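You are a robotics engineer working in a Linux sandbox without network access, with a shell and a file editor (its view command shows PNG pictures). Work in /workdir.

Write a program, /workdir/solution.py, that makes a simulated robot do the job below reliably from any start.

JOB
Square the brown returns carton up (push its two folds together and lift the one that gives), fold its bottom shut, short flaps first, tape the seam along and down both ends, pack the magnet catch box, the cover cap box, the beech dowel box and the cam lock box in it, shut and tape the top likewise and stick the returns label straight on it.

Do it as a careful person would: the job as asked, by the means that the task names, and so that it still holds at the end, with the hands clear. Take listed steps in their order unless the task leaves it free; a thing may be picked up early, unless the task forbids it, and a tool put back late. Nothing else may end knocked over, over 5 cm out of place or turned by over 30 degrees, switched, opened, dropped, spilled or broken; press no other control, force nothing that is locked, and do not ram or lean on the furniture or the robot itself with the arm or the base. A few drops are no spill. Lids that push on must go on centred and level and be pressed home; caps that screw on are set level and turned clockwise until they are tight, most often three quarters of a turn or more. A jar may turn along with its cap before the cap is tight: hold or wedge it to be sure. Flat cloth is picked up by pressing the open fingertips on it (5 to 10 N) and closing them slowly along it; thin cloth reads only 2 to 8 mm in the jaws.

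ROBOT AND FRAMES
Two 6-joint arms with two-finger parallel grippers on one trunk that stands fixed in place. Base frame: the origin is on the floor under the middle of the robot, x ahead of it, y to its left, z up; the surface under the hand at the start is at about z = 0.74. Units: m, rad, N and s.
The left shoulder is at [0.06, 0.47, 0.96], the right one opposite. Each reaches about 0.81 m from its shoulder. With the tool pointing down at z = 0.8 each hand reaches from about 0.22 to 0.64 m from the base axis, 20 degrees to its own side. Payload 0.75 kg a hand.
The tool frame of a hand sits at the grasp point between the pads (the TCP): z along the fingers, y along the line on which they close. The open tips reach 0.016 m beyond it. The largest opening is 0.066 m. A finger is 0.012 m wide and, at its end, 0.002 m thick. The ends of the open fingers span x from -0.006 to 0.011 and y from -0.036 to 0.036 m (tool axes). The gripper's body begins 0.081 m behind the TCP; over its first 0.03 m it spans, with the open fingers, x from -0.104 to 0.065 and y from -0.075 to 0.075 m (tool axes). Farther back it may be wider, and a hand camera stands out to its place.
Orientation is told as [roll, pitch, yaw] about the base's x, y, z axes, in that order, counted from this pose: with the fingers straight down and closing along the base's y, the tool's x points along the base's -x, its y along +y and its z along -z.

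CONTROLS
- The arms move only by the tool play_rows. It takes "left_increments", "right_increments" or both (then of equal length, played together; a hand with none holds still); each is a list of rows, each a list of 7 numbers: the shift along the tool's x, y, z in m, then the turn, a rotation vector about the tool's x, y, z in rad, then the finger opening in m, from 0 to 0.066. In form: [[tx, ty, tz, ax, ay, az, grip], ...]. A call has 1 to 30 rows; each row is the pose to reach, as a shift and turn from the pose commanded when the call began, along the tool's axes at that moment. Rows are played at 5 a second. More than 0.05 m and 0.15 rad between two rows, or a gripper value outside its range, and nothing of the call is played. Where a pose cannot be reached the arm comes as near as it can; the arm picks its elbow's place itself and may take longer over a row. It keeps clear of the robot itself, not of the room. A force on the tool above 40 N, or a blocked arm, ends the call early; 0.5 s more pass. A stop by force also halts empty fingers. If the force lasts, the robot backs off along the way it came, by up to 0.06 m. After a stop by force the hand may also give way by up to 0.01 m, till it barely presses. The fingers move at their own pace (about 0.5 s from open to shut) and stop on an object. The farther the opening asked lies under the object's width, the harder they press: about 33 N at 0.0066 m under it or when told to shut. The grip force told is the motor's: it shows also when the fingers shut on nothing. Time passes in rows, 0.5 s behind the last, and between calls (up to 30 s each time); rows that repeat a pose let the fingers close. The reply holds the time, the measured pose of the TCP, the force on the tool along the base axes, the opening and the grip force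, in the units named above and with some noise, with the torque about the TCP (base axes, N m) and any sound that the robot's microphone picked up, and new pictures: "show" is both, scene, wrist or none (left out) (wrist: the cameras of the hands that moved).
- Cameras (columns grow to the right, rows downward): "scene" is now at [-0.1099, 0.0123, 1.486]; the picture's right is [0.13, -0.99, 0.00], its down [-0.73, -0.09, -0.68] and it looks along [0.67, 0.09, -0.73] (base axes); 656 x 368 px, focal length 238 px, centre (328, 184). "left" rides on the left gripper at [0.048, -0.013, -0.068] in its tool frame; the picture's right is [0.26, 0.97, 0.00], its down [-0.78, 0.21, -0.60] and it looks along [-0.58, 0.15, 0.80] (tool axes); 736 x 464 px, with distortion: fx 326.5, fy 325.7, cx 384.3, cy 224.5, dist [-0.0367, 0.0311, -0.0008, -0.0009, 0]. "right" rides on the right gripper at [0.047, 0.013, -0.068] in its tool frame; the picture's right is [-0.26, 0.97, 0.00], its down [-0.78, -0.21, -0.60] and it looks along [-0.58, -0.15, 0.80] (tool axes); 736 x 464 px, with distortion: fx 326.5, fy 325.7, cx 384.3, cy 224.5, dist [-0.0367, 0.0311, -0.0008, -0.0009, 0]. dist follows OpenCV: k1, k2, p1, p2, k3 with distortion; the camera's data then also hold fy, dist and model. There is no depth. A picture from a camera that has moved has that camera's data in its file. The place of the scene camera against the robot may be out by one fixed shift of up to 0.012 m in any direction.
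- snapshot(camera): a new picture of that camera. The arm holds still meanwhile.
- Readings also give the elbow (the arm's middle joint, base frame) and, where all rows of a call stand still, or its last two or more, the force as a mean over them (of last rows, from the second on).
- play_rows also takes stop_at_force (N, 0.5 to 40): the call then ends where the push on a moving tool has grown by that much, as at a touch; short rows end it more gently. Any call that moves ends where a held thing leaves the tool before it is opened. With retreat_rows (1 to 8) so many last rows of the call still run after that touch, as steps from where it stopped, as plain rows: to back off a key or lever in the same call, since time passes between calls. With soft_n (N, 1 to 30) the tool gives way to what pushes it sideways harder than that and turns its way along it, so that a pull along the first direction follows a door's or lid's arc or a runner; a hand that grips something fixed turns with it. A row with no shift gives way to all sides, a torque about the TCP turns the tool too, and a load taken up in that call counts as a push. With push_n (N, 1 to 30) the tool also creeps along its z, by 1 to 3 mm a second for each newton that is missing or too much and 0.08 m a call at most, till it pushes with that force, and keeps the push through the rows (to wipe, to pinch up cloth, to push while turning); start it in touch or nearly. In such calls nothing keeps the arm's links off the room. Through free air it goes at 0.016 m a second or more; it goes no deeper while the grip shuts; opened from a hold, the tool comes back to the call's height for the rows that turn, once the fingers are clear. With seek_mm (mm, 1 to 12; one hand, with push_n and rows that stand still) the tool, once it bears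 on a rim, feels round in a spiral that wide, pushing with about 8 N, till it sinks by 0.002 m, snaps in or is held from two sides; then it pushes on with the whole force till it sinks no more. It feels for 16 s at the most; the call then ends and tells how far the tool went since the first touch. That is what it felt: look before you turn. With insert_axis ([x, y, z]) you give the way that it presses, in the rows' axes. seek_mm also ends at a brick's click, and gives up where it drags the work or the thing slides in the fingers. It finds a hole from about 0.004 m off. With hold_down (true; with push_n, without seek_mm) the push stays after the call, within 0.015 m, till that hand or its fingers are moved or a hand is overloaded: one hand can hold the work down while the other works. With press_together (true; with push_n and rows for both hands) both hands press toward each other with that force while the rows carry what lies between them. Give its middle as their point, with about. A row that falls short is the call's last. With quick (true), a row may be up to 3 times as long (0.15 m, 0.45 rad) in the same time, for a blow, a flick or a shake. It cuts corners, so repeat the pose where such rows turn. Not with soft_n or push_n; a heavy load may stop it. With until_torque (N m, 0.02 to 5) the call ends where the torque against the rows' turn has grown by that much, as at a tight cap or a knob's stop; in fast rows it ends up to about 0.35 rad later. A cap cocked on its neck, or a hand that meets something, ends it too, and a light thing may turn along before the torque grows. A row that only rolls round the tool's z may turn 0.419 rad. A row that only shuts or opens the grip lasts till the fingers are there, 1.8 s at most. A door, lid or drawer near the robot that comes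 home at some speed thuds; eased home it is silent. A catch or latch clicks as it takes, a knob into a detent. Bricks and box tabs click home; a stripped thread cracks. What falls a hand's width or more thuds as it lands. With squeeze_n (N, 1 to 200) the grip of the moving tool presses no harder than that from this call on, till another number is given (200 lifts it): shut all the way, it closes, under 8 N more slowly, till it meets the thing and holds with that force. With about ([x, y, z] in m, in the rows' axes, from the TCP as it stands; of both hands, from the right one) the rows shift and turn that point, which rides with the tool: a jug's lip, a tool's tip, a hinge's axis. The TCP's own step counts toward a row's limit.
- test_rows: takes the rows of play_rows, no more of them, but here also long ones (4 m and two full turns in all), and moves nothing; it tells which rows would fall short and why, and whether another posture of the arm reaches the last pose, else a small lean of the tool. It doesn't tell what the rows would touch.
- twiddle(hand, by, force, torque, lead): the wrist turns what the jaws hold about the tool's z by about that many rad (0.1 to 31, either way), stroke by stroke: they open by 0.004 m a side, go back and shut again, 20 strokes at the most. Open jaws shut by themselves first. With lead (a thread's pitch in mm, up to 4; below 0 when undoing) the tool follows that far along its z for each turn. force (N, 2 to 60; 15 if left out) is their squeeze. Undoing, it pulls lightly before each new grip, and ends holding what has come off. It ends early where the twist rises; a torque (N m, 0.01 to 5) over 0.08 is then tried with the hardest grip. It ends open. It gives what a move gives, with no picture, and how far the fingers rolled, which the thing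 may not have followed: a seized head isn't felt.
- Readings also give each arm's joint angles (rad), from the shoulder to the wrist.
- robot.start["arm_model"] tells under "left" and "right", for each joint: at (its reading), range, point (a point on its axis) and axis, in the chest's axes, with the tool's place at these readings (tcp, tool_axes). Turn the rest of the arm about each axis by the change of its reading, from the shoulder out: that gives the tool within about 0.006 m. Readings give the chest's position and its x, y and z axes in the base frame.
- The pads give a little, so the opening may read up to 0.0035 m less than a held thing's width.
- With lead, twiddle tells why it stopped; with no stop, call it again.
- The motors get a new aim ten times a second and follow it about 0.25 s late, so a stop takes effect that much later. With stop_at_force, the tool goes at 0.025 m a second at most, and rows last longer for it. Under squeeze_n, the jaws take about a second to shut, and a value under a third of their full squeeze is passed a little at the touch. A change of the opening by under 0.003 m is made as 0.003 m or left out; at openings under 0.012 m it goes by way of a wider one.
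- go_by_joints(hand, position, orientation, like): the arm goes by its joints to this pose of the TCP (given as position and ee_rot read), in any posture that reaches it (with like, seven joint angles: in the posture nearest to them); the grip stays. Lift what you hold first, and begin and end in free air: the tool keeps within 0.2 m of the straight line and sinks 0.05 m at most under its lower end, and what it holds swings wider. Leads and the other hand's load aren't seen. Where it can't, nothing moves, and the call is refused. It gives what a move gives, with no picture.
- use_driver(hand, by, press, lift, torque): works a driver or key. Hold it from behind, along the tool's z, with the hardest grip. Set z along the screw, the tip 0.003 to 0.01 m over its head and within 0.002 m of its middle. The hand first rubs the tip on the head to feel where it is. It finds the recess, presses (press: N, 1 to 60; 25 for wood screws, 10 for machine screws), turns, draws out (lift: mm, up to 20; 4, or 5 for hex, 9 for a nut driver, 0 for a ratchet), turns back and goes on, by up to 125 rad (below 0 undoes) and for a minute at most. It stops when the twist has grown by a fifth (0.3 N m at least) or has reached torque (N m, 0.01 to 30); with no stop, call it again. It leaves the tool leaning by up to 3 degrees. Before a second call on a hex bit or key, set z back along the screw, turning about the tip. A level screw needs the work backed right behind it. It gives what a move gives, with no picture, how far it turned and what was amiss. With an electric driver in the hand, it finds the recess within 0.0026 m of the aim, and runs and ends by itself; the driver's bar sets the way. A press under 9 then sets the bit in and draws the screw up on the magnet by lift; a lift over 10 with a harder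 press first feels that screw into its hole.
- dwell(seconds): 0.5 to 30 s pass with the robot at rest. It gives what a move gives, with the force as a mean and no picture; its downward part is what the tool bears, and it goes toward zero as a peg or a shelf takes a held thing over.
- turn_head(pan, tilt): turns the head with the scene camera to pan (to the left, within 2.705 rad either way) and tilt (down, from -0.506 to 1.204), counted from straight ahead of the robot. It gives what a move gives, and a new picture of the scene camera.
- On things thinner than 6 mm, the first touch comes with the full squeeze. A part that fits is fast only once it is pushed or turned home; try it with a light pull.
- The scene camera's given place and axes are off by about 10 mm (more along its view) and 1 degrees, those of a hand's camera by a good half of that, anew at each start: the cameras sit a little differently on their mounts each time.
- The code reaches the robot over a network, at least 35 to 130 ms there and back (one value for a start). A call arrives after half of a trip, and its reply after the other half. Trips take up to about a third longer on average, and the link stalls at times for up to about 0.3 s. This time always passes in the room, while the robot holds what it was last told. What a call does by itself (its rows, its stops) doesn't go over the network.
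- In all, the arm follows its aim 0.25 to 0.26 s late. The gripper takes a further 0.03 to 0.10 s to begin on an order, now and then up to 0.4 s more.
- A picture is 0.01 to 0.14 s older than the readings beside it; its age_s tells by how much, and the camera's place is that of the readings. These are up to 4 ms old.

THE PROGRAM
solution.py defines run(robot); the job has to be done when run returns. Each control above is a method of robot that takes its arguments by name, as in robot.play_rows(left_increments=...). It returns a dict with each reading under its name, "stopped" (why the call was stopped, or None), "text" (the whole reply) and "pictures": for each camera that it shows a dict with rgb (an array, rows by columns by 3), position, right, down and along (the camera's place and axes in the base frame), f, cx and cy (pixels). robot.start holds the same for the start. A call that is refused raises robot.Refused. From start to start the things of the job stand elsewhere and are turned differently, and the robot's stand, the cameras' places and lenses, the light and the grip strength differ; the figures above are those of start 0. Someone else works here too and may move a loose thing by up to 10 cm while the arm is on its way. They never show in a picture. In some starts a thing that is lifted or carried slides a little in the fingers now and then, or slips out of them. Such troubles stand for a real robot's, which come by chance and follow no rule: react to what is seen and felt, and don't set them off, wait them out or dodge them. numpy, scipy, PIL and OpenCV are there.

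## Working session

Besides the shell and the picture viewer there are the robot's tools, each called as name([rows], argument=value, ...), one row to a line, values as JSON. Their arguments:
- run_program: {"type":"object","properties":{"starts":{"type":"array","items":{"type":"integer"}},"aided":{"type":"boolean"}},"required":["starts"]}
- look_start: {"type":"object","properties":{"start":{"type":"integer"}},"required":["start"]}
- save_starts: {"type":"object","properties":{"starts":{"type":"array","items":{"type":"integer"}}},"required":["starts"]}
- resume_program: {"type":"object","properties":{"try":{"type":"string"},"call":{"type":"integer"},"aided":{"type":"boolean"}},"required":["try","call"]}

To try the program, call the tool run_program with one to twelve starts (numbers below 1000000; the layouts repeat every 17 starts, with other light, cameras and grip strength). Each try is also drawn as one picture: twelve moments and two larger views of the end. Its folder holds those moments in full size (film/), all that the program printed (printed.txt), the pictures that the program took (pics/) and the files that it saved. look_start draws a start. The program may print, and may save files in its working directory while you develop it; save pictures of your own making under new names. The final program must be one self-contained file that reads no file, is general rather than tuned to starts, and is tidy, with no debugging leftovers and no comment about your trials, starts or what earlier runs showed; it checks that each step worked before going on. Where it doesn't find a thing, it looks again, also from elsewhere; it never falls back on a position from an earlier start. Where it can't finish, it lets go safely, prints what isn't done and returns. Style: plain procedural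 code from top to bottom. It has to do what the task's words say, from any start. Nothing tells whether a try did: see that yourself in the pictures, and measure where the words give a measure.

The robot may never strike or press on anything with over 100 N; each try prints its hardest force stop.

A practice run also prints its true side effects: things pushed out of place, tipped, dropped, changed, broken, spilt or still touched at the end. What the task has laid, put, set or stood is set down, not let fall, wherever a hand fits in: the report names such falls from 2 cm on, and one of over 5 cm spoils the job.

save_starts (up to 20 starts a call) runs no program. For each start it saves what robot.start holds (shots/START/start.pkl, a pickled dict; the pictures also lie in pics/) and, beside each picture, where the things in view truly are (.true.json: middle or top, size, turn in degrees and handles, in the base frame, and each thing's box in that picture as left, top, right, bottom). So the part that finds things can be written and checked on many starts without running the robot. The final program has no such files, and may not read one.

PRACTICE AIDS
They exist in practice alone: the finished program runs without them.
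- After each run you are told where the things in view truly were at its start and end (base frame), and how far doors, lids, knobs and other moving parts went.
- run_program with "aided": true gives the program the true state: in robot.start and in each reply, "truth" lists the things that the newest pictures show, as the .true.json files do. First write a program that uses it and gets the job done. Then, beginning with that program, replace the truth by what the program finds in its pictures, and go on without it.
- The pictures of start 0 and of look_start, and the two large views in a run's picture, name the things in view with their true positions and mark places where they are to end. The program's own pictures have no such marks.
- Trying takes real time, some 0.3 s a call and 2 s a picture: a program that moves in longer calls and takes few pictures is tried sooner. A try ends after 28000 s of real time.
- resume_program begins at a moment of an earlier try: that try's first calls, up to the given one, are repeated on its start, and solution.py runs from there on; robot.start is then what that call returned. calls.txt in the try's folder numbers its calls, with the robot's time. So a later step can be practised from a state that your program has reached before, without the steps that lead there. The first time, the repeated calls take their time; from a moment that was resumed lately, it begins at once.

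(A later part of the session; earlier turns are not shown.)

```bash
cd /workdir && cat src/a_core.py
```

```text
"""Squares up, packs, tapes and labels the returns carton with two arms.

Poses are 4 x 4 matrices in the base frame; lengths are in metres and angles in degrees, joint angles in radians.
"""
import math
from contextlib import suppress
from types import SimpleNamespace

import cv2
import numpy as np
from scipy.ndimage import map_coordinates
from scipy.optimize import linear_sum_assignment
from scipy.spatial.transform import Rotation

X, Y, Z = np.eye(3)
TABLE = 0.74


class Trouble(Exception):
    """A step could not be done."""


class Lost(Trouble):
    """A thing is not where it was last seen, or has left the fingers."""


# ---------------------------------------------------------------- geometry

def vec(*values):
    return np.array(values, float)


def unit(v):
    return np.asarray(v, float) / np.linalg.norm(v)


def pose(position, axes=np.eye(3)):
    T = np.eye(4)
    T[:3, :3], T[:3, 3] = axes, position
    return T


def shift(x=0.0, y=0.0, z=0.0):
    return pose((x, y, z))


def spin(axis, degrees):
    return pose((0, 0, 0), cv2.Rodrigues(unit(axis) * math.radians(degrees))[0])


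def nudge(twist):
    """The pose of a shift and a rotation vector, given as six numbers."""
    return pose(twist[:3], cv2.Rodrigues(np.array(twist[3:6], float))[0])


def twist_of(T):
    return np.r_[T[:3, 3], Rotation.from_matrix(T[:3, :3]).as_rotvec()]


def inverse(T):
    return pose(-T[:3, :3].T @ T[:3, 3], T[:3, :3].T)


def put(T, points):
    return np.asarray(points, float) @ T[:3, :3].T + T[:3, 3]


def blend(A, B, part):
    return A @ nudge(twist_of(inverse(A) @ B) * part)


def on_table(x, y, yaw):
    return shift(x, y, TABLE) @ spin(Z, yaw)


def yaw_of(T):
    return math.degrees(math.atan2(T[1, 0], T[0, 0]))


def wrap(degrees, period=360.0):
    return (degrees + period / 2) % period - period / 2


def solve(misfit, sizes, tolerance, rounds=1, guess=0.0):
    """The unknowns, of about these sizes, that make the misfits least, and the weights of that finding.

    Misfits well over the tolerance count little.
    """
    x = np.zeros(len(sizes)) + np.divide(guess, sizes)
    for _ in range(rounds):
        here = misfit(x * sizes)
        slope = np.column_stack([(misfit((x + step) * sizes) - here) / 1e-3 for step in 1e-3 * np.eye(len(x))])
        change = np.zeros(len(x))
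        for ease in (4, 2, 1, 1, 1, 1):
            trust = 1 / (1 + ((here + slope @ change) / (ease * tolerance)) ** 2)
            weights = slope.T @ (slope * trust[:, None]) + np.eye(len(x))
            change = -np.linalg.solve(weights, slope.T @ (trust * here) + x)
        x += change
    return x * sizes, weights / np.outer(sizes, sizes)


# ---------------------------------------------------------------- the arms

UPPER_ARM = vec(0.0595, 0.0, 0.3)
FOREARM, HAND, TIP = 0.3, 0.2, 0.016
OPEN = 0.066
JOINT_LOW = vec(-3.054, -1.815, 0.035, -3.054, -1.832, -3.054)
JOINT_HIGH = vec(3.054, 1.221, 3.106, 3.054, 2.199, 3.054)
STIFFNESS = vec(155.0, 115.0, 220.0, 85.0, 85.0, 11.5)
DOWN = spin(Y, 180)
NO_LOAD = (0.0, np.zeros(3))

# Under a greater torque than this the shoulder does not rise from rest.
MOST_BURDEN = 10.9


def new_arm(name, side):
    return SimpleNamespace(name=name, side=side, shoulder=vec(0.06, 0.47 * side, 0.96), error=np.zeros(15),
                           grip=OPEN, push=np.zeros(3), load=NO_LOAD, drag=np.zeros(6), trim=np.zeros(6),
                           holds=None, held=np.zeros((0, 3)), point=np.zeros(3))


LEFT, RIGHT = new_arm("left", 1), new_arm("right", -1)
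ARMS = (LEFT, RIGHT)
JOB = SimpleNamespace(robot=None, blocks={}, heard="", gun=None, label=None, label_laid=False,
                      boxes={}, packed=[], board_home=None, dead_ends=[])


def chain(arm, q):
    """A point on each joint's axis, the axes, and the tool's pose as the motors would read it at joint angles q."""
    R, p = np.eye(3), arm.shoulder
    points, axes = [], []
    for joint, link in enumerate((0 * Z, UPPER_ARM, FOREARM * Z, 0 * Z, 0 * Z, HAND * Z)):
        axis = Y if joint in (1, 2, 4) else -arm.side * Z
        points.append(p)
        axes.append(R @ axis)
        R = R @ cv2.Rodrigues(axis * q[joint])[0]
        p = p + R @ link
    return np.array(points), np.array(axes), pose(p, R)


def tool_at(arm, q, error=None):
    """Where the tool truly is at readings q. The error holds six joint offsets, a shoulder shift and a camera twist."""
    error = arm.error if error is None else error
    return pose(error[6:9]) @ chain(arm, q + error[:6])[2]


def postures(arm, T):
    """The readings, for both ways of bending the wrist, at which the tool truly has pose T."""
    wrist = T[:3, 3] - HAND * T[:3, 2] - arm.shoulder - arm.error[6:9]
    upper, crook = np.linalg.norm(UPPER_ARM), math.atan2(UPPER_ARM[0], UPPER_ARM[2])
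    cosine = (wrist @ wrist - upper ** 2 - FOREARM ** 2) / (2 * upper * FOREARM)
    if abs(cosine) > 1:
        return []
    waist, bend = math.atan2(wrist[1], wrist[0]), math.acos(cosine)
    lean = (math.atan2(math.hypot(wrist[0], wrist[1]), wrist[2])
            - math.atan2(FOREARM * math.sin(bend), upper + FOREARM * math.cos(bend)))
    M = (cv2.Rodrigues(Z * waist)[0] @ cv2.Rodrigues(Y * (lean + bend))[0]).T @ T[:3, :3]
    found = []
    for way in (1, -1):
        roll, twirl = math.atan2(way * M[1, 2], way * M[0, 2]), math.atan2(way * M[2, 1], -way * M[2, 0])
        pitch = way * math.acos(np.clip(M[2, 2], -1, 1))
        found.append(vec(-arm.side * waist, lean - crook, bend + crook, -arm.side * roll, pitch, -arm.side * twirl)
                     - arm.error[:6])
    return found


def leeway(q):
    """How far the joints are from their limits and the elbow from being stretched."""
    return min(np.min(q - JOINT_LOW), np.min(JOINT_HIGH - q), np.min(q[..., 2]) - 0.35)


def posture_near(arm, T, near):
    found = postures(arm, T)
    return min(found, key=lambda q: np.abs(q - near).sum()) if found else None


def best_posture(arm, poses):
    """The leeway and the first posture of the best way to pass through the poses without flipping the wrist."""
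    best = (-math.inf, None)
    for first in postures(arm, poses[0]):
        q, room = first, leeway(first)
        for T in poses[1:]:
            following = posture_near(arm, T, q)
            if following is None or np.abs(following - q).max() > 2.0:
                room = -math.inf
                break
            q, room = following, min(room, leeway(following))
        if min(room, 0.3) > min(best[0], 0.3):
            best = (room, first)
    return best


def burden(arm, q, load=NO_LOAD):
    """The torque on the shoulder from the weight of the arm and of a load, which is a mass and its place in the hand."""
    (shoulder, _, elbow, wrist, *_), axes, T = chain(arm, q)
    masses = ((0.8, 0.2 * shoulder + 0.8 * elbow), (0.8, 0.4 * elbow + 0.6 * wrist), (0.75, wrist + 0.07 * T[:3, 2]),
              (0.1, put(T, (-0.08, 0, -0.125))), (load[0], put(T, load[1])))
    return 9.8 * np.cross(axes[1], Z) @ sum(mass * (point - shoulder) for mass, point in masses)


def lag(arm, q):
    """By how much the command has to lead readings q against gravity, joint friction and the wanted push."""
    (points, axes, T), weight = chain(arm, q), burden(arm, q)

    def torque(force, point):
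        return np.sum(axes * np.cross(point - points, force), axis=1)

    sag = vec(0, -0.0035 - 0.00275 * weight, -0.0055, 0, 0, 0)
    effort = torque(arm.push, put(T, arm.point)) + torque(9.8 * arm.load[0] * Z, put(T, arm.load[1]))
    friction = vec(0.003, 0.0075 + 0.0017 * abs(weight + effort[1]), 0.0085, 0.004, 0.0045, 0.004)
    return sag + 0.9 * friction * arm.drag + effort / STIFFNESS + arm.trim


def take(reply):
    """Notes the readings of a reply."""
    for arm in ARMS:
        arm.q = np.delete(np.array(reply[arm.name + "_joint angles"], float), 2)
        arm.pose = tool_at(arm, arm.q)
        arm.force = np.array(reply[arm.name + "_force"], float)
        arm.torque = np.array(reply[arm.name + "_torque"], float)  #D
        arm.width = reply[arm.name + "_gripper_width"]
    return reply


def relax(arm):
    """Takes the tool's pose for its goal."""
    arm.trim, arm.drag, arm.push = np.zeros(6), np.zeros(6), np.zeros(3)
    arm.aim, arm.goal = arm.q, arm.pose


def rest_where_it_is(arm):
    """After a stop the robot commands the pose that the arm has."""
    relax(arm)
    arm.sent = chain(arm, arm.q + lag(arm, arm.q))[2]


def commands_for(arm, poses, push):
    """The commanded poses that bring the tool through the poses, while its push changes evenly to the given one."""
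    commands, first_push = [], arm.push
    for count, T in enumerate(poses, 1):
        q = posture_near(arm, T, arm.aim)
        if q is None or leeway(q) < 0 or np.abs(q - arm.aim).max() > 1.0:
            raise Trouble(f"the {arm.name} arm cannot reach {T[:3, 3].round(3)}")
        arm.drag = np.clip(arm.drag + (q - arm.aim) / 0.0015, -1, 1)
        arm.trim = arm.trim * np.exp(-np.abs(q - arm.aim).max() / 0.3)
        arm.push = first_push + (push - first_push) * count / len(poses)
        arm.aim, arm.goal = q, T
        commands.append(chain(arm, q + lag(arm, q))[2])
    return commands


def send(arms, tracks, **options):
    """Plays one list of commanded poses for each arm, with rows put in where a step is too long."""
    rows, last = [], [arm.sent for arm in arms]
    for row in zip(*tracks):
        steps = [twist_of(inverse(A) @ B) for A, B in zip(last, row)]
        parts = max(int(max(np.linalg.norm(s[:3]) / 0.048, np.linalg.norm(s[3:]) / 0.145)) + 1 for s in steps)
        rows += [[blend(A, B, k / parts) for A, B in zip(last, row)] for k in range(1, parts + 1)]
        last = row
    for first in range(0, len(rows), 30):
        batch = rows[first:first + 30]
        increments = {arm.name + "_increments": [[*map(float, twist_of(inverse(arm.sent) @ row[k])), float(arm.grip)]
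                                                 for row in batch] for k, arm in enumerate(arms)}
        try:
            reply = take(JOB.robot.play_rows(**increments, **options))
        except JOB.robot.Refused as why:
            raise Trouble(f"a move is refused: {why}") from why
        for arm, T in zip(arms, batch[-1]):
            arm.sent = T
        JOB.heard += reply["text"].partition("heard:")[2].partition("\n")[0]
        trace(arms, reply)  #D
        if reply["stopped"] or "out of reach" in reply["text"]:
            for arm in arms:
                rest_where_it_is(arm)
            raise (Lost if "left the tool" in reply["text"] else Trouble)(reply["stopped"] or "a pose is out of reach")


def glide(*legs, speed=0.12, **options):
    """Moves the arms together. Each leg is (arm, poses) or (arm, poses, push), with equally many poses."""
    arms = [leg[0] for leg in legs]
    tracks, last = [[] for _ in legs], [arm.goal for arm in arms]
    for row in zip(*(leg[1] for leg in legs)):
        steps = [twist_of(inverse(A) @ B) for A, B in zip(last, row)]
        length = max(max(np.linalg.norm(s[:3]), 0.2 * np.linalg.norm(s[3:])) for s in steps)
        parts = max(1, math.ceil(length / (0.2 * speed) - 0.01))
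        for track, A, B in zip(tracks, last, row):
            track += [blend(A, B, k / parts) for k in range(1, parts + 1)]
        last = row
    pushes = [leg[2] if len(leg) > 2 else leg[0].push for leg in legs]
    send(arms, [commands_for(*each) for each in zip(arms, tracks, pushes)], **options)


def move(arm, *poses, speed=0.12, push=None, **options):
    glide((arm, poses, arm.push if push is None else push), speed=speed, **options)


def set_grip(arm, opening, **options):
    arm.grip = opening
    send([arm], [[arm.sent]], **options)


def miss(arm):
    """From the tool's goal to where it is."""
    return arm.pose[:3, 3] - arm.goal[:3, 3]


def settle(*arms, within=0.002):
    """Trims the commands of arms in free air until their tools are at their goals."""
    for _ in range(3):
        off = [arm for arm in arms if np.linalg.norm(miss(arm)) > within or np.abs(arm.aim - arm.q).max() > 0.012]
        if not off:
            return
        for arm in off:
            wanting = arm.aim - arm.q
            arm.drag = np.where(np.abs(wanting) > 0.0012, np.sign(wanting), arm.drag)
            arm.trim = arm.trim + np.where(np.abs(wanting) > 0.0012, 0.6 * wanting, 0)
        glide(*((arm, [arm.goal]) for arm in off))


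def give_way(arm, way):
    """Moves the tool's goal, along a way, to where the tool is."""
    arm.goal = pose(unit(way) * (miss(arm) @ unit(way))) @ arm.goal


def feel(*legs):
    """Moves each arm, given with a step, on by such steps until something holds it back. That is then its goal.

    Friction alone may keep an arm two steps behind, but does not make the force grow.
    """
    free, least = legs, {arm.name: math.inf for arm, _ in legs}
    for _ in range(16):
        glide(*((arm, [pose(step) @ arm.goal]) for arm, step in free))
        still_free = []
        for arm, step in free:
            behind, force = -miss(arm) @ step / (step @ step), -arm.force @ unit(step)
            least[arm.name] = min(least[arm.name], force)
            if behind < 1.2 or (behind < 3.2 and force < least[arm.name] + 4.5):
                still_free.append((arm, step))
        free = still_free
        if not free:
            for arm, step in legs:
                give_way(arm, step)
            return
    raise Trouble("the fingers feel nothing where they should")


def joint_path(stops, step):
    """Postures by way of the stops. The two roll joints stand still while the wrist is nearly straight."""
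    way = [stops[0]]
    for start, goal in zip(stops, stops[1:]):
        bent = 0.3 * (np.abs(goal - start)[3:].max() > 0.01)
        first, last = (np.r_[q[:4], math.copysign(max(abs(q[4]), bent), q[4]), q[5]] for q in (start, goal))
        way.append(first)
        if first[4] * last[4] < 0:
            crossing = [first + (last - first) * (first[4] - bend) / (first[4] - last[4])
                        for bend in np.sign(first[4]) * vec(0.3, -0.3)]
            way += [np.where(np.isin(range(6), (3, 5)), np.mean(crossing, axis=0), q) for q in crossing]
        way += [last, goal]
    return np.concatenate([np.linspace(A, B, 2 + int(np.abs(B - A).max() / step))[1:] for A, B in zip(way, way[1:])])


def follow(arm, stops):
    """Goes by way of postures, which may flip the wrist. Waits at each so as not to cut the corner, and ends slowly."""
    arm.trim, arm.push, commands = np.zeros(6), np.zeros(3), []
    for stop in stops:
        commands += commands[-1:]
        path = joint_path([arm.aim, stop], 0.015)
        tools, last = [chain(arm, q)[2] for q in path], chain(arm, arm.aim)[2]
        for k, q in enumerate(path):
            following = min(k + 1, len(path) - 1)
            step = twist_of(inverse(last) @ tools[following])
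            pace = max(np.linalg.norm(step[:3]) / 0.045, np.linalg.norm(step[3:]) / 0.135, np.abs(path[following] - arm.aim).max() / 0.18)
            if following == k or pace > min(1 - 2 * arm.load[0], 0.35 + 2 * np.abs(stops[-1] - q).max()):
                arm.drag = np.clip(arm.drag + (q - arm.aim) / 0.0015, -1, 1)
                arm.aim, last = q, tools[k]
                commands.append(chain(arm, q + lag(arm, q))[2])
    arm.goal = tool_at(arm, arm.aim)
    send([arm], [commands])
    if np.abs(arm.q - arm.aim).max() > 0.25:
        log("    WRONG BRANCH", arm.q.round(2), arm.aim.round(2))  #D
        go_by_joints(arm, arm.aim)
    log("    ARRIVE %.1f" % (1000 * np.linalg.norm(miss(arm)))) if np.linalg.norm(miss(arm)) > 0.008 else None  #D
    if np.linalg.norm(miss(arm)) > 0.02:
        raise Trouble(f"something holds the {arm.name} arm back")


def go_by_joints(arm, q):
    """Lets the robot find its own way to a posture, after which the commanded pose is known exactly."""
    command = chain(arm, q + lag(arm, q))[2]
    angles = Rotation.from_matrix(command[:3, :3] @ DOWN[:3, :3].T).as_euler("xyz")
    try:
        reply = take(JOB.robot.go_by_joints(hand=arm.name, position=command[:3, 3].tolist(), orientation=angles.tolist(),
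                                            like=np.insert(q, 2, 0.0).tolist()))
    except JOB.robot.Refused:
        reply = {"stopped": "refused"}
    arm.aim, arm.goal, arm.sent = q, tool_at(arm, q), command
    if reply["stopped"]:
        rest_where_it_is(arm)
        raise Trouble(f"the {arm.name} arm did not get to {command[:3, 3].round(3)}")


def fingers(tips, heading, lean, roll=0.0):
    """The pose with the fingertips at a place, leaning from straight down toward a heading.

    With no roll the fingers are side by side and the small camera is under them.
    """
    return pose(tips) @ spin(Z, heading) @ spin(Y, -lean) @ DOWN @ spin(Z, roll) @ shift(z=-TIP)
```

```bash
cd /workdir && cat src/c_room.py src/e_fold.py
```

```text
# ---------------------------------------------------------------- room to move

def block(frame, low, high):
    """A box between two corners given in a frame."""
    low, high = np.asarray(low, float), np.asarray(high, float)
    return inverse(frame @ pose((low + high) / 2)), np.abs(high - low) / 2


def corners(low, high, count=2):
    return np.stack(np.meshgrid(*np.linspace(low, high, count).T, indexing="ij"), -1).reshape(-1, 3)


def skin(low, high, spacing=0.03):
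    """Points on the faces of a box, no farther apart than the spacing."""
    points = np.stack(np.meshgrid(*(np.linspace(a, b, 1 + math.ceil((b - a) / spacing - 0.01)) for a, b in zip(low, high))), -1)
    return points[np.any((points == low) | (points == high), axis=-1)]


def bounds(frame, points):
    return block(frame, points.min(axis=0), points.max(axis=0))


def distance(points, blocks):
    """From the nearest of the points to the blocks, up to a tenth of a metre; negative inside."""
    low, high, nearest = points.min(axis=0), points.max(axis=0), 0.1
    for frame, half in blocks:
        if np.max(np.abs(put(frame, (low + high) / 2)) - np.abs(frame[:3, :3]) @ (high - low) / 2 - half) < nearest:
            beyond = np.abs(frame[:3, :3] @ points.T + frame[:3, 3:]) - half[:, None]
            nearest = min(nearest, np.min(np.sqrt(np.sum(np.maximum(beyond, 0) ** 2, axis=0)) + np.minimum(beyond.max(axis=0), 0)))
    return nearest


# The rail, the motor, the wrist and the two cameras, in the tool's frame.
HAND_PARTS = [((-0.022, -0.075, -0.105), (0.022, 0.075, -0.081)), ((-0.03, -0.03, -0.14), (0.03, 0.03, -0.105)),
              ((-0.03, -0.03, -0.23), (0.03, 0.03, -0.14)), ((-0.104, -0.025, -0.145), (-0.03, 0.025, -0.105)),
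              ((0.03, -0.03, -0.095), (0.065, 0.03, -0.07))]
HAND_POINTS = np.concatenate([skin(*part) for part in HAND_PARTS])
BONE_PARTS, BONE_GIRTH = np.repeat(np.linspace(0, 1, 7), 6)[:, None], np.tile(0.035 * np.r_[np.eye(3), -np.eye(3)], (7, 1))
PLATFORM = block(np.eye(4), (-1.0, -2.0, 0.0), (0.195, 2.0, 0.81))
FURNITURE = [PLATFORM, block(np.eye(4), (0.0, -2.0, 0.0), (2.0, 2.0, TABLE)), block(np.eye(4), (-1.0, -0.2, 0.0), (-0.04, 0.2, 2.0))]


def finger_points(opening):
    """Points round the fingers, which grow wider and thicker toward the hand."""
    levels = ((TIP, 0.006, 0.002), (-0.002, 0.012, 0.01), (-0.02, 0.017, 0.018), (-0.038, 0.022, 0.026),
              (-0.055, 0.027, 0.033), (-0.07, 0.027, 0.033))
    return np.array([(x, side * (opening / 2 + y), z) for z, wide, thick in levels for side in (1, -1)
                     for x, y in ((-wide, 0), (-wide, thick), (0, thick), (wide, thick), (wide, 0))])


def arm_points(arm, q):
    """Points round the hand's body and the forearm, without the fingers."""
    joints, _, T = chain(arm, q + arm.error[:6])
    return np.concatenate([put(T, HAND_POINTS), joints[2] + BONE_PARTS * (joints[3] - joints[2]) + BONE_GIRTH])


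def hand_blocks(T):
    return [block(T, low, high) for low, high in HAND_PARTS]


def things(*besides):
    return [each for name, blocks in JOB.blocks.items() if name not in besides for each in blocks]


def obstacles(*besides):
    return FURNITURE + things(*besides)


def room_for(points, poses):
    """How well points of the carton keep clear of other things at all the poses, as a merit."""
    return distance(np.concatenate([put(T, points) for T in poses]), [PLATFORM] + things("carton")) / 0.015


def merit(arm, poses, blocks, to_beat=-1.0, load=NO_LOAD):
    """How well the arm can pass through the poses, from 1 (with ease) to under 0 (not at all), and its first posture."""
    choices, best = [postures(arm, T) for T in poses], (-math.inf, [None])
    for way in range(2 * all(choices)):
        path = np.array([each[way] for each in choices])
        if np.abs(np.diff(path, axis=0)).max(initial=0) < 1.2:
            ease = min(1.0, (leeway(path) - 0.03) / 0.3, (np.abs(path[:, 4] + arm.error[4]).min() - 0.08) / 0.25)
            best = max(best, (ease, path), key=lambda each: each[0])
    score, path = best
    if score > to_beat and any(other is arm and np.abs(path[0] - q).max() < 0.1 for other, q in JOB.dead_ends):
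        score = -math.inf
    if score > to_beat:
        score = min(score, (MOST_BURDEN - max(burden(arm, q, load) for q in path[np.argsort(path[:, 1])[-3:]])) / 0.8)
    if score > to_beat:
        points = np.concatenate([arm_points(arm, q) for q in path])
        score = min(score, (distance(points, blocks) - 0.003) / 0.025)
        if score > to_beat and distance(points, [PLATFORM]) < 0.06:
            as_read = np.concatenate([put(chain(arm, q)[2], HAND_POINTS) for q in path])
            score = min(score, (distance(as_read, [PLATFORM]) - 0.02) / 0.02)
    return score, path[0]


def best_plan(arm, plans, blocks, enough=0.85):
    """The merit, the plan (a list of poses) and the first posture of the best of the plans. Early ones are preferred."""
    best = (-math.inf, None, None)
    for plan in plans:
        to_beat = best[0] + 0.1 * (best[0] > 0)
        score, posture = merit(arm, plan, blocks, max(to_beat, 0))
        if score > to_beat:
            best = (score, plan, posture)
        if best[0] > enough:
            break
    return best


def choose(arm, plans, blocks, what):
    score, plan, posture = best_plan(arm, plans, blocks)
    log("   choose", arm.name, what, round(score, 2), [p is plan for p in plans].index(True) if plan else None)  #D
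    if score <= 0:
        raise Trouble(f"the {arm.name} arm finds no way to {what}")
    return plan, posture


def raised(T, height):
    return shift(z=height) @ T


def arm_blocks(arm):
    """Blocks round an arm's hand, its forearm and what it holds."""
    joints, axes, T = chain(arm, arm.q + arm.error[:6])
    along = unit(joints[3] - joints[2])
    forearm = pose(joints[2], np.column_stack([np.cross(axes[2], along), axes[2], along]))
    blocks = hand_blocks(T) + [block(forearm, (-0.035, -0.035, 0), (0.035, 0.035, FOREARM))]
    return blocks + ([bounds(T, arm.held)] if len(arm.held) else [])


def clearance(arm, q, blocks):
    reaching = put(tool_at(arm, q), np.r_[finger_points(max(arm.grip, arm.width)), arm.held])
    return distance(np.r_[arm_points(arm, q), reaching], blocks)


def ways_out(arm, q):
    """A posture, and postures that have the tool higher or farther back."""
    T = tool_at(arm, q)
    inward = unit((arm.shoulder - T[:3, 3]) * (1, 1, 0))
    found = [posture_near(arm, pose(up * Z + back * inward) @ T @ shift(z=-behind), q)
             for up, back, behind in ((0.06, 0, 0), (0, 0, 0.07), (0.13, 0.02, 0), (0.07, 0, 0.07), (0.2, 0.06, 0))]
    found += [q + np.r_[change, 0, 0, 0] for change in ((0, -0.25, 0), (0, -0.5, 0), (0, -0.8, 0), (0, -0.55, 0.25),
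                                                        (0.25, -0.45, 0), (-0.25, -0.45, 0), (0, -0.3, -0.4))]
    return [q] + [each for each in found if each is not None and leeway(each) > 0.03]


def route(arm, goal):
    """The shortest list of postures that leads to the goal clear of everything."""
    blocks, start, known = obstacles() + arm_blocks(RIGHT if arm is LEFT else LEFT), arm.q, {}
    ends = [(clearance(arm, q, blocks), q) for q in (start, goal)]

    def spare(first, last):
        """The least clearance on a leg, beyond what is wanted there. Narrow places are looked at more closely."""
        leg = id(first), id(last)
        path, k = [] if leg in known else joint_path([first, last], 0.025), 0
        while k < len(path):
            room = clearance(arm, path[k], blocks)
            wanted = min(0.03, *(end_room + 0.06 * np.abs(path[k] - end).max() for end_room, end in ends))
            known[leg] = min(known.get(leg, math.inf), room - wanted)
            k += max(1, int(room / 0.017))
        return known[leg]

    outs, ins = ways_out(arm, start), ways_out(arm, goal)
    ways = [[start, first, last, goal] for first in outs for last in ins]
    best = (-math.inf, None)
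    for way in sorted(ways, key=lambda way: np.linalg.norm(np.diff(way, axis=0) * (2, 2, 1.5, 1, 1, 0.5), axis=1).sum()):
        least = min(spare(*way[:2]), spare(*way[2:]))
        if least > best[0]:
            best = max(best, (min(least, spare(*way[1:3])), way), key=lambda each: each[0])
        if best[0] > -0.003:
            break
    stops = [q for before, q in zip(best[1], best[1][1:]) if q is not before]
    if len(stops) > 1 or best[0] < -0.003: log("    route", len(stops), round(best[0], 3), np.round([e[0] for e in ends], 3))  #D
    if best[0] < -0.018:
        JOB.dead_ends.append((arm, goal))
        raise Trouble(f"the {arm.name} arm finds no free way")
    return stops


def swing(arm, T, posture=None):
    """Goes to a pose through free air."""
    q = best_posture(arm, [T])[1] if posture is None else posture
    if q is None or leeway(q) < 0:
        raise Trouble(f"the {arm.name} arm cannot reach {T[:3, 3].round(3)}")
    follow(arm, route(arm, q))


def parked(arm):
    return fingers((0.27, 0.42 * arm.side, 1.06), -20 * arm.side, 20)


def park(*arms):
    """Takes the arms out of the scene camera's view."""
    for arm in arms:
        if np.linalg.norm(twist_of(inverse(parked(arm)) @ arm.goal)) > 0.02:
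            swing(arm, parked(arm))
            go_by_joints(arm, arm.aim)


def best_place(preferred, tests):
    """The merit and the place on the table near a preferred one at which the worst of the tests comes out best."""
    moves = [(x, y, turn) for x in np.arange(-4, 5) * 0.015 for y in np.arange(-7, 8) * 0.02 for turn in range(-21, 22, 7)]
    costs = np.linalg.norm(np.multiply(moves, (5.0, 3.0, 0.018)), axis=1)
    best, tests = (-0.5, -math.inf, None), list(tests)
    for cost, (x, y, turn) in sorted(zip(costs, moves)):
        place, score = shift(x, y) @ preferred @ spin(Z, turn), 0.5
        if score - cost <= best[0]:
            break
        for test in tests:
            score = min(score, test(place))
            if score <= max(0, best[0] + cost):
                tests.insert(0, tests.pop(tests.index(test)))
                break
        else:
            best = (score - cost, score, place)
    return best[1:]

# ---------------------------------------------------------------- the carton

# A stand is a frame on the table under the carton's middle, with x along its length, toward the left hand.
LENGTH, WIDTH, CARD, FLAP = 0.21, 0.15, 0.004, 0.076
LONG_WALL, SHORT_WALL = 0.101, 0.094
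END, TOP = LENGTH / 2 + CARD, CARD / 2
UPRIGHT, LYING, UPSIDE_DOWN = 0, 90, 180


def middle_height(roll, skew=0.0):
    """The height of the carton's middle as it rests on the table, rolled about its length from upright."""
    up, across = math.cos(math.radians(roll)), abs(math.sin(math.radians(roll)))
    return across * (WIDTH / 2 * math.cos(math.radians(skew)) + CARD) + abs(up) * (LONG_WALL / 2 + (CARD / 2 if up > 0 else FLAP))


def carton_at(stand, roll, lift=0.0, skew=0.0):
    return stand @ shift(z=middle_height(roll, skew) + lift) @ spin(X, roll)


def carton_blocks(frame, skew, flaps):
    """The walls and flaps about the carton's middle.

    flaps has a row of angles for the top and one for the bottom: the two long flaps, then the two short ones.
    """
    blocks = []
    for wall, side in enumerate((-1, 1, -1, 1)):
        if wall < 2:
            face, span, height = spin(Z, -skew) @ shift(y=side * WIDTH / 2) @ spin(Z, skew + 90 * side), LENGTH, LONG_WALL
        else:
            face, span, height = shift(side * LENGTH / 2) @ spin(Z, 90 - 90 * side - skew), WIDTH, SHORT_WALL
        blocks.append(block(frame @ face, (0, -span / 2, -height / 2), (CARD, span / 2, height / 2)))
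        for end, angle in zip((0, 180), flaps[:, wall]):
            hinge = frame @ face @ spin(X, end) @ shift(CARD / 2, 0, height / 2) @ spin(Y, -angle)
            blocks.append(block(hinge, (-CARD / 2, 0.002 - span / 2, 0), (CARD / 2, span / 2 - 0.002, FLAP)))
    return blocks


def carton_points(roll):
    """Points on the edges of the walls and flaps, in the frame of the stand."""
    blocks = carton_blocks(carton_at(np.eye(4), roll, skew=JOB.skew), JOB.skew, JOB.flaps)
    return block_edges(blocks, 0.012)(blocks)[0]


def note_carton(stand, roll):
    """Notes where the carton stands, with a block for its body and one for what sticks out on either side."""
    JOB.stand, JOB.roll, points = stand, roll % 360, carton_points(roll)
    side = np.sign(points[:, 1]) * (np.abs(points[:, 1]) > WIDTH / 2 + 0.014)
    JOB.blocks["carton"] = [bounds(stand, points[side == each]) for each in set(side)]


def upper_flaps():
    """The angles of the flaps that are uppermost; writing to them changes what is known of the carton."""
    return JOB.flaps[int(JOB.roll == UPSIDE_DOWN)]


def spot_carton(view, roll, skew):
    """The stand, to a centimetre, near the known one at which the carton's outline best parts card from the rest."""
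    vote, best = np.clip(4 * (hue(view) - 0.6), -1, 1), (-math.inf, None)
    moves = corners((-0.14, -0.14, 0), (0.14, 0.14, 0), 29)[::29]
    for turn in range(-48, 49, 8):
        stand = JOB.stand @ spin(Z, turn)
        blocks = carton_blocks(carton_at(stand, roll, skew=skew), skew, JOB.flaps)
        points, ahead = block_edges(blocks, 0.012)(blocks)
        sides = silhouette_sides(view, points, ahead, blocks, [])
        normals = (normals_at(project(view, points), project(view, ahead)) * sides[:, None])[sides != 0]
        pixels = project(view, points[sides != 0] + moves[:, None])
        score = np.nan_to_num(sample(vote, pixels - 3 * normals) - sample(vote, pixels + 3 * normals)).mean(axis=1)
        score -= 0.5 * np.linalg.norm(moves, axis=1) + 0.002 * abs(turn)
        best = max(best, (score.max(), pose(moves[score.argmax()]) @ stand), key=lambda each: each[0])
    return best[1]


def sight_carton(view, roll, skew, loose):
    """Fits the carton. Gives the share of its outline that fits, and its stand, roll, skew and flaps."""
    def unpack(x):
        return stand @ shift(x[0], x[1]) @ spin(Z, x[2]), roll, skew + x[3], JOB.flaps + x[4:].reshape(2, 4)

    def blocks_at(x):
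        moved, _, skewed, flaps = unpack(x)
        return carton_blocks(carton_at(moved, roll, skew=skewed), skewed, flaps)

    stand, play = spot_carton(view, roll, skew), np.full((2, 4), 0.5)
    play[int(roll == UPSIDE_DOWN)] = loose
    edges, hiding = block_edges(blocks_at(np.zeros(12)), 0.006), robot_blocks()
    sizes = np.r_[0.02, 0.02, 10, 2 + 6 * (roll == LYING), play.ravel()]
    x, share = fit_outline(view, warmth(view), lambda x: edges(blocks_at(x)), sizes, (8, 6, 4, 2.5, 2), 10,
                           lambda x: silhouette_sides(view, *edges(blocks_at(x)), blocks_at(x), hiding))
    compare_carton(*unpack(x), share)  #D
    return share, *unpack(x)


def see_carton(loose=1.0, others=()):
    """Finds the carton anew, and its upper flaps within about so many degrees. Gives how far it had moved.

    Where it does not look as expected, the other pairs of roll and skew are tried as well.
    """
    for _ in range(3):
        view = look()
        found = [sight_carton(view, JOB.roll, JOB.skew, loose)]
        found += [sight_carton(view, *other, loose) for other in others if found[0][0] < 0.85]
        share, stand, roll, skew, flaps = max(found, key=lambda each: each[0] + 0.06 * (each is found[0]))
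        if share > 0.55:
            moved = np.abs(put(stand, (END * X, -END * X)) - put(JOB.stand, (END * X, -END * X))).max()
            JOB.skew, JOB.flaps = skew, flaps
            note_carton(stand, roll)
            return moved
        take(JOB.robot.dwell(seconds=1.0))
    raise Trouble("the carton is not to be seen as it should stand")


def check_carton_stayed():
    if see_carton() > 0.008:
        raise Lost("the carton has been moved")


def both(plans, part, squeeze=0.0, along=X, speed=0.08):
    """Takes both hands through a part of their plans, pressing toward each other."""
    glide(*((arm, plan[part], -squeeze * arm.side * along) for arm, plan in zip(ARMS, plans)), speed=speed)


def together(found, room=1.0):
    """The merit, the plans and the first postures of what was found for each arm."""
    return min(room, *(each[0] for each in found)), [each[1] for each in found], [each[2] for each in found]


def take_places(planned, grips, what):
    """Brings both hands to the beginnings of their plans."""
    score, plans, starts = planned
    log("   places", what, round(score, 2))  #D
    if score <= 0:
        raise Trouble(f"the arms find no way to {what}")
    for arm, plan, posture, grip in zip(ARMS, plans, starts, grips):
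        arm.grip = grip
        swing(arm, plan[0], posture)
    return plans


# ---------------------------------------------------------------- squaring up

FLAT_POINTS = outline(rectangle((-0.127, -0.255), (0.127, 0.105), 0.005), 0.012)[0]
FOLD_GRIPS = (OPEN, 0.045)

# By how much the right fold is lifted, step by step, and how hard the folds are pushed together.
BREAKING = [(0, 10), (0.008, 14), (0.012, 16), (0.015, 18), (0.015, 18), (0.01, 20), (0.01, 22), (0, 24), (0, 26), (0, 28)]

# The opening angle, the tilt, the two hands' leans, the part of the way to the goal, and the squeeze.
SQUARING = [(22, 0, 25, 22, 0, 16), (35, 0.5, 25, 22, 0.05, 11), (60, 1, 30, 22, 0.55, 6), (85, 1, 42, 22, 1, 4),
            (105, 15, 50, 34, 1, 3), (137, 42, 60, 58, 1, 3.5), (105, 12, 50, 32, 1, 1.5), (90, 0, 44, 24, 1, 0)]


def see_flat(near=None):
    """The flat carton's pose as the scene camera sees it, near a pose or anywhere; None where it does not lie flat."""
    view = look()
    flat = spot_flat_carton(view) if near is None else near
    sight = None if flat is None else sight_flat_carton(view, flat, 8)
    if sight:
        def moved(x):
            return flat @ nudge((x[0], x[1], 0, 0, 0, x[2]))

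        def misfit(x):
            return sight[1] @ twist_of(inverse(moved(x) @ sight[0]) @ view.camera)

        x = solve(misfit, vec(0.1, 0.1, 0.5), 15.0, rounds=2)[0]
        log("    flat", fmt(moved(x)[:2, 3], 1, 3), "%.1f" % yaw_of(moved(x)), "misfit %.1f" % np.linalg.norm(misfit(x)), "ERR", fmt((moved(x) - true_flat())[:2, 3], 1000) if true_carton()[0] is not None else "")  #D
        return moved(x) if np.linalg.norm(misfit(x)) < 15 else None


def check_flat_stayed(flat):
    seen = see_flat(flat)
    if seen is None or np.abs(put(seen, FLAT_POINTS) - put(flat, FLAT_POINTS)).max() > 0.006:
        raise Lost("the carton has been moved")


def front_corner(point, heading, lean):
    """The leaning fingers' pose with the leading corners of their tips at a point."""
    return fingers(point, heading, lean) @ shift(x=0.003)


def astride(point, lean):
    """The right hand's pose with its outer fingertip at a point, and the inner one over the carton."""
    return fingers(point, 90, lean, 90) @ shift(y=FOLD_GRIPS[1] / 2)


def at_fold(arm, flat, gap, height):
    """The arm's fingertips beside the flat carton's fold on its side, at a height over the table."""
    if arm is LEFT:
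        return flat @ front_corner((0, LENGTH / 2 + gap, 0.006 + height), -90, 23)
    return flat @ astride((0, -LENGTH / 2 - WIDTH - gap, 0.0025 + height), 22)


def fold_grips(flat, angle, tilt, left_lean, right_lean):
    """Both hands' poses at the folds, with the carton opened to an angle and tilted up on its lower right edge."""
    edge = vec(0, -LENGTH / 2, CARD)
    left = edge + LENGTH * spin(X, tilt)[:3, 1] + 0.0035 * Z
    right = edge - WIDTH * spin(X, tilt - angle)[:3, 1] + 0.0015 * Z
    return flat @ front_corner(left, -90, left_lean), flat @ astride(right, right_lean)


def plan_at_folds(ways):
    """The merit of a way for each hand, for the fingers as well as for the arms."""
    room = min(distance(np.concatenate([put(T, finger_points(grip)) for T in way]), things("carton"))
               for way, grip in zip(ways, FOLD_GRIPS))
    return together([best_plan(arm, [way], obstacles("carton")) for arm, way in zip(ARMS, ways)], room / 0.015)


def plan_breaking(flat):
    return plan_at_folds([[at_fold(arm, flat, *stop) for stop in ((0.012, 0.08), (0.009, 0.03), (0.006, 0.003))] for arm in ARMS])


def plan_opening(flat, goal):
    return plan_at_folds(list(zip(*(fold_grips(blend(flat, goal, key[4]), *key[:4]) for key in SQUARING))))


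def dragging_way(start, goal, stance):
    way = [blend(start, goal, part) @ stance for part in (0, 0.33, 0.67, 1)]
    return [raised(way[0], 0.05), *way, raised(way[-1], 0.06)]


def drag(arms, plans, force):
    """Sets the fingertips flat on a thing, and draws it over the table."""
    glide(*((arm, [raised(plan[1], 0.005)]) for arm, plan in zip(arms, plans)), speed=0.05)
    settle(*arms)
    feel(*((arm, -0.0015 * Z) for arm in arms))
    ways = [[raised(T, (arm.goal - plan[1])[2, 3]) for T in plan[1:]] for arm, plan in zip(arms, plans)]
    glide(*((arm, [way[0]] * 2, -force * Z) for arm, way in zip(arms, ways)))
    glide(*((arm, way[1:-1]) for arm, way in zip(arms, ways)), speed=0.04)
    glide(*((arm, [way[-2], way[-2]], 0 * Z) for arm, way in zip(arms, ways)))
    glide(*((arm, way[-1:]) for arm, way in zip(arms, ways)))
    park(*arms)


def plan_dragging(flat, goal):
    spots = {"left": [(-0.01, 0.06, 0.01), (-0.07, 0.06, 0.01), (-0.09, 0.08, 0.01)],
             "right": [(-0.01, -0.18, 0.015), (-0.06, -0.21, 0.015), (0.03, -0.12, 0.015)]}
    return together([best_plan(arm, [dragging_way(flat, goal, fingers(spot, -heading * arm.side, 4))
                                     for spot in spots[arm.name] for heading in (60, 90, 30)], obstacles("carton"), 0.4)
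                     for arm in ARMS])


def drag_flat(flat, goal):
    plans = take_places(plan_dragging(flat, goal), (0.04, 0.04), "draw the flat carton clear")
    check_flat_stayed(flat)
    drag(ARMS, plans, 7)


def between_tips(poses):
    """From the right hand's outer fingertip to the left hand's fingertips."""
    return put(poses[0], TIP * Z) - put(poses[1], (0, -FOLD_GRIPS[1] / 2, TIP))


def break_open(flat):
    """Pushes the flat carton's two folds together and lifts the right one, until it gives. Gives the carton's pose.

    The left fingertips stand on the table. The right one pushes level with the crease: any lower, the card locks.
    """
    plans, inward = take_places(plan_breaking(flat), FOLD_GRIPS, "get at the carton's folds"), flat[:3, 1]
    check_flat_stayed(flat)
    both(plans, slice(1, None), speed=0.06)
    settle(LEFT, RIGHT)
    feel((LEFT, -0.0015 * Z), (RIGHT, -0.0015 * Z))
    log("   TOUCH", fmt([(arm.goal - at_fold(arm, flat, 0, 0))[2, 3] for arm in ARMS], 1000))  #D
    glide((LEFT, [LEFT.goal] * 2, -5 * Z), (RIGHT, [raised(RIGHT.goal, 0.0015)] * 2))
    feel((RIGHT, 0.003 * inward))
    log("   LOW %.1f" % (1000 * np.linalg.norm(between_tips((LEFT.pose, RIGHT.pose)))), fmt(miss(LEFT), 1000), fmt(miss(RIGHT), 1000))  #D
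    move(RIGHT, pose(-0.005 * inward) @ RIGHT.goal, pose(0.0065 * Z - 0.005 * inward) @ RIGHT.goal)
    settle(RIGHT, within=0.0007)
    log("   UP", fmt(miss(RIGHT), 1000))  #D
    feel((RIGHT, 0.002 * inward))
    span, low = np.linalg.norm(between_tips((LEFT.pose, RIGHT.pose))), RIGHT.goal
    log("   SPAN %.1f" % (1000 * span), fmt(miss(LEFT), 1000), fmt(miss(RIGHT), 1000)); peek("c", RIGHT)  #D
    for lift, squeeze in BREAKING:
        along = unit(between_tips((LEFT.pose, RIGHT.pose)))
        give_way(RIGHT, along)
        lifted = pose(lift * unit(Z - along * along[2])) @ RIGHT.goal
        glide((LEFT, [LEFT.goal] * 3, -6 * Z - squeeze * along),
              (RIGHT, [blend(RIGHT.goal, lifted, part) for part in (0.33, 0.67, 1)], squeeze * along))
        across = between_tips((LEFT.pose, RIGHT.pose))
        shrunk, height = span - np.linalg.norm(across), -across[2]
        log("   B", squeeze, "h %.0f" % (1000 * height), "shrunk %.1f" % (1000 * shrunk), fmt(miss(LEFT), 1000), fmt(miss(RIGHT), 1000), "F", fmt(LEFT.force, 1, 0), fmt(RIGHT.force, 1, 0), "w%.1f" % (1000 * RIGHT.width)); peek("b")  #D
        if shrunk > 0.015 and height < 0.03:
            raise Trouble("the fingers slip off the carton's folds")
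        if shrunk > 0.009 and height > 0.04:
            return flat @ shift(y=(LEFT.pose - at_fold(LEFT, flat, 0, 0))[:3, 3] @ inward)
    glide((LEFT, [LEFT.goal], -5 * Z - 8 * inward), (RIGHT, [low], 8 * inward), speed=0.04)
    raise Trouble("the carton does not open")


def open_past_square(flat, goal, keys):
    """Takes the folds through the keys, well past square, so that the carton springs back square."""
    for before, after in zip(keys, keys[1:]):
        grips = [fold_grips(blend(flat, goal, key[4]), *key[:4]) for key in np.linspace(before, after, 5)[1:]]
        both(list(zip(*grips)), slice(None), after[5], unit(between_tips(grips[-1])), 0.06)
        log("   A", after[0], fmt(miss(LEFT), 1000), fmt(miss(RIGHT), 1000), "F", fmt(LEFT.force, 1, 0), fmt(RIGHT.force, 1, 0), "w%.1f" % (1000 * RIGHT.width)); peek("phi%d" % after[0])  #D
        if after[0] > 130:
            take(JOB.robot.dwell(seconds=5))
    away = [shift(*(0.02 * arm.side * goal[:3, 1] + 0.01 * Z)) @ arm.goal for arm in ARMS]
    both([[T] for T in away], slice(None), speed=0.05)
    glide((LEFT, [shift(y=0.03, z=0.15) @ away[0]]), (RIGHT, [raised(away[1], 0.06)]), speed=0.2)
    JOB.skew = -1.5
    note_carton(goal @ spin(Z, 90), LYING)


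# ---------------------------------------------------------------- moving the carton

def clasp(arm, spot, bearing, twirl):
    """The open fingertips flat on the short wall at the arm's end, the hand tilted a little toward a bearing."""
    return (pose(arm.side * END * X + spot) @ spin(X, bearing) @ spin(Z, 90 + 90 * arm.side) @ shift(-0.0007)
            @ fingers((0, 0, 0), 0, 83, twirl))


def cage(arm, diagonal, roll, lean, twirl):
    """The open fingers astride an upright corner at the arm's end."""
    upright = spin(X, -roll) @ spin(Z, 90 - 90 * arm.side)
    corner = upright @ shift(END, diagonal * (WIDTH / 2 + CARD), 0.025) @ spin(Z, 45 * diagonal)
    return corner @ fingers((0.006 * math.cos(math.radians(lean)) - OPEN / 2, 0, 0), 180, lean, twirl)


def plan_carrying(way, grips, outward, leeway_out):
    """Plans for both hands to come in along the outward line, take the carton through a list of poses, and leave."""
    found = []
    for arm in ARMS:
        out, options = pose(arm.side * leeway_out * outward), []
        for grip in grips(arm):
            options.append([way[0] @ out @ grip, *(carton @ grip for carton in way), way[-1] @ out @ grip,
                            raised(way[-1] @ out @ grip, 0.01)])
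        found.append(best_plan(arm, options, obstacles("carton")))
    room = room_for(put(inverse(carton_at(np.eye(4), UPRIGHT)), carton_points(UPRIGHT)), way[2:])
    return together(found, room)


def plan_turn(start, first_roll, goal, last_roll):
    """A turn about the carton's length by a quarter or not at all, held between the hands by its short walls."""
    way = [carton_at(blend(start, goal, part), first_roll + (last_roll - first_roll) * part, 0.015)
           for part in np.linspace(0, 1, 9)]
    way = [carton_at(start, first_roll), *way, carton_at(goal, last_roll, 0.003)]
    up = sum(spin(X, -roll)[:3, 2] for roll in {first_roll, last_roll})
    spot = up * (0, 0.033, 0.036 if up[2] > 0 else 0.005)
    return plan_carrying(way, lambda arm: [clasp(arm, spot, offset - (first_roll + last_roll) / 2, twirl)
                                           for offset in (45, -45, 30, -30) for twirl in (0, 180)], X, 0.022)


def plan_slide(start, goal, roll):
    """A slide on the table, with the hands astride opposite corners. Flaps that stand up need them to lean well.

    On its side the carton has no upright corners, and is carried instead.
    """
    if roll % 180:
        return plan_turn(start, roll, goal, roll)
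    way = [carton_at(blend(start, goal, part), roll) for part in np.linspace(0, 1, 7)]
    leans = (55, 47, 40, 62) + (32, 25) * int(JOB.flaps[int(roll == UPSIDE_DOWN)].min() > 80)
    return max((plan_carrying(way, lambda arm: [cage(arm, diagonal, roll, lean, 0) for lean in leans],
                              spin(X, -roll)[:3, :3] @ unit((1, diagonal, 0)), 0.025) for diagonal in (-1, 1)),
               key=lambda each: each[0])


def carry(planned, squeeze, what):
    plans = take_places(planned, (OPEN, OPEN), what)
    check_carton_stayed()
    first, last = (unit(plans[0][k][:3, 3] - plans[0][k + step][:3, 3]) for k, step in ((0, 1), (-2, -1)))
    both(plans, slice(1, 2), speed=0.04)
    both([[plan[1]] * 3 for plan in plans], slice(None), squeeze, first)
    both(plans, slice(2, -3), squeeze, last)
    both(plans, slice(-3, -2), squeeze, last, 0.03)
    both([[plan[-3]] * 3 for plan in plans], slice(None))
    both(plans, slice(-2, None), speed=0.06)


def turn_carton(stand, roll):
    before = JOB.roll
    carry(plan_turn(JOB.stand, before, stand, roll), 8, "turn the carton")
    note_carton(stand, roll)
    park(LEFT, RIGHT)
    see_carton(others=[(before, JOB.skew)])
    if JOB.roll == before:
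        raise Trouble("the carton has not turned over")


def slide_carton(stand):
    carry(plan_slide(JOB.stand, stand, JOB.roll), 8 if JOB.roll % 180 else 4, "slide the carton")
    note_carton(stand, JOB.roll)
    park(LEFT, RIGHT)
    see_carton()
```

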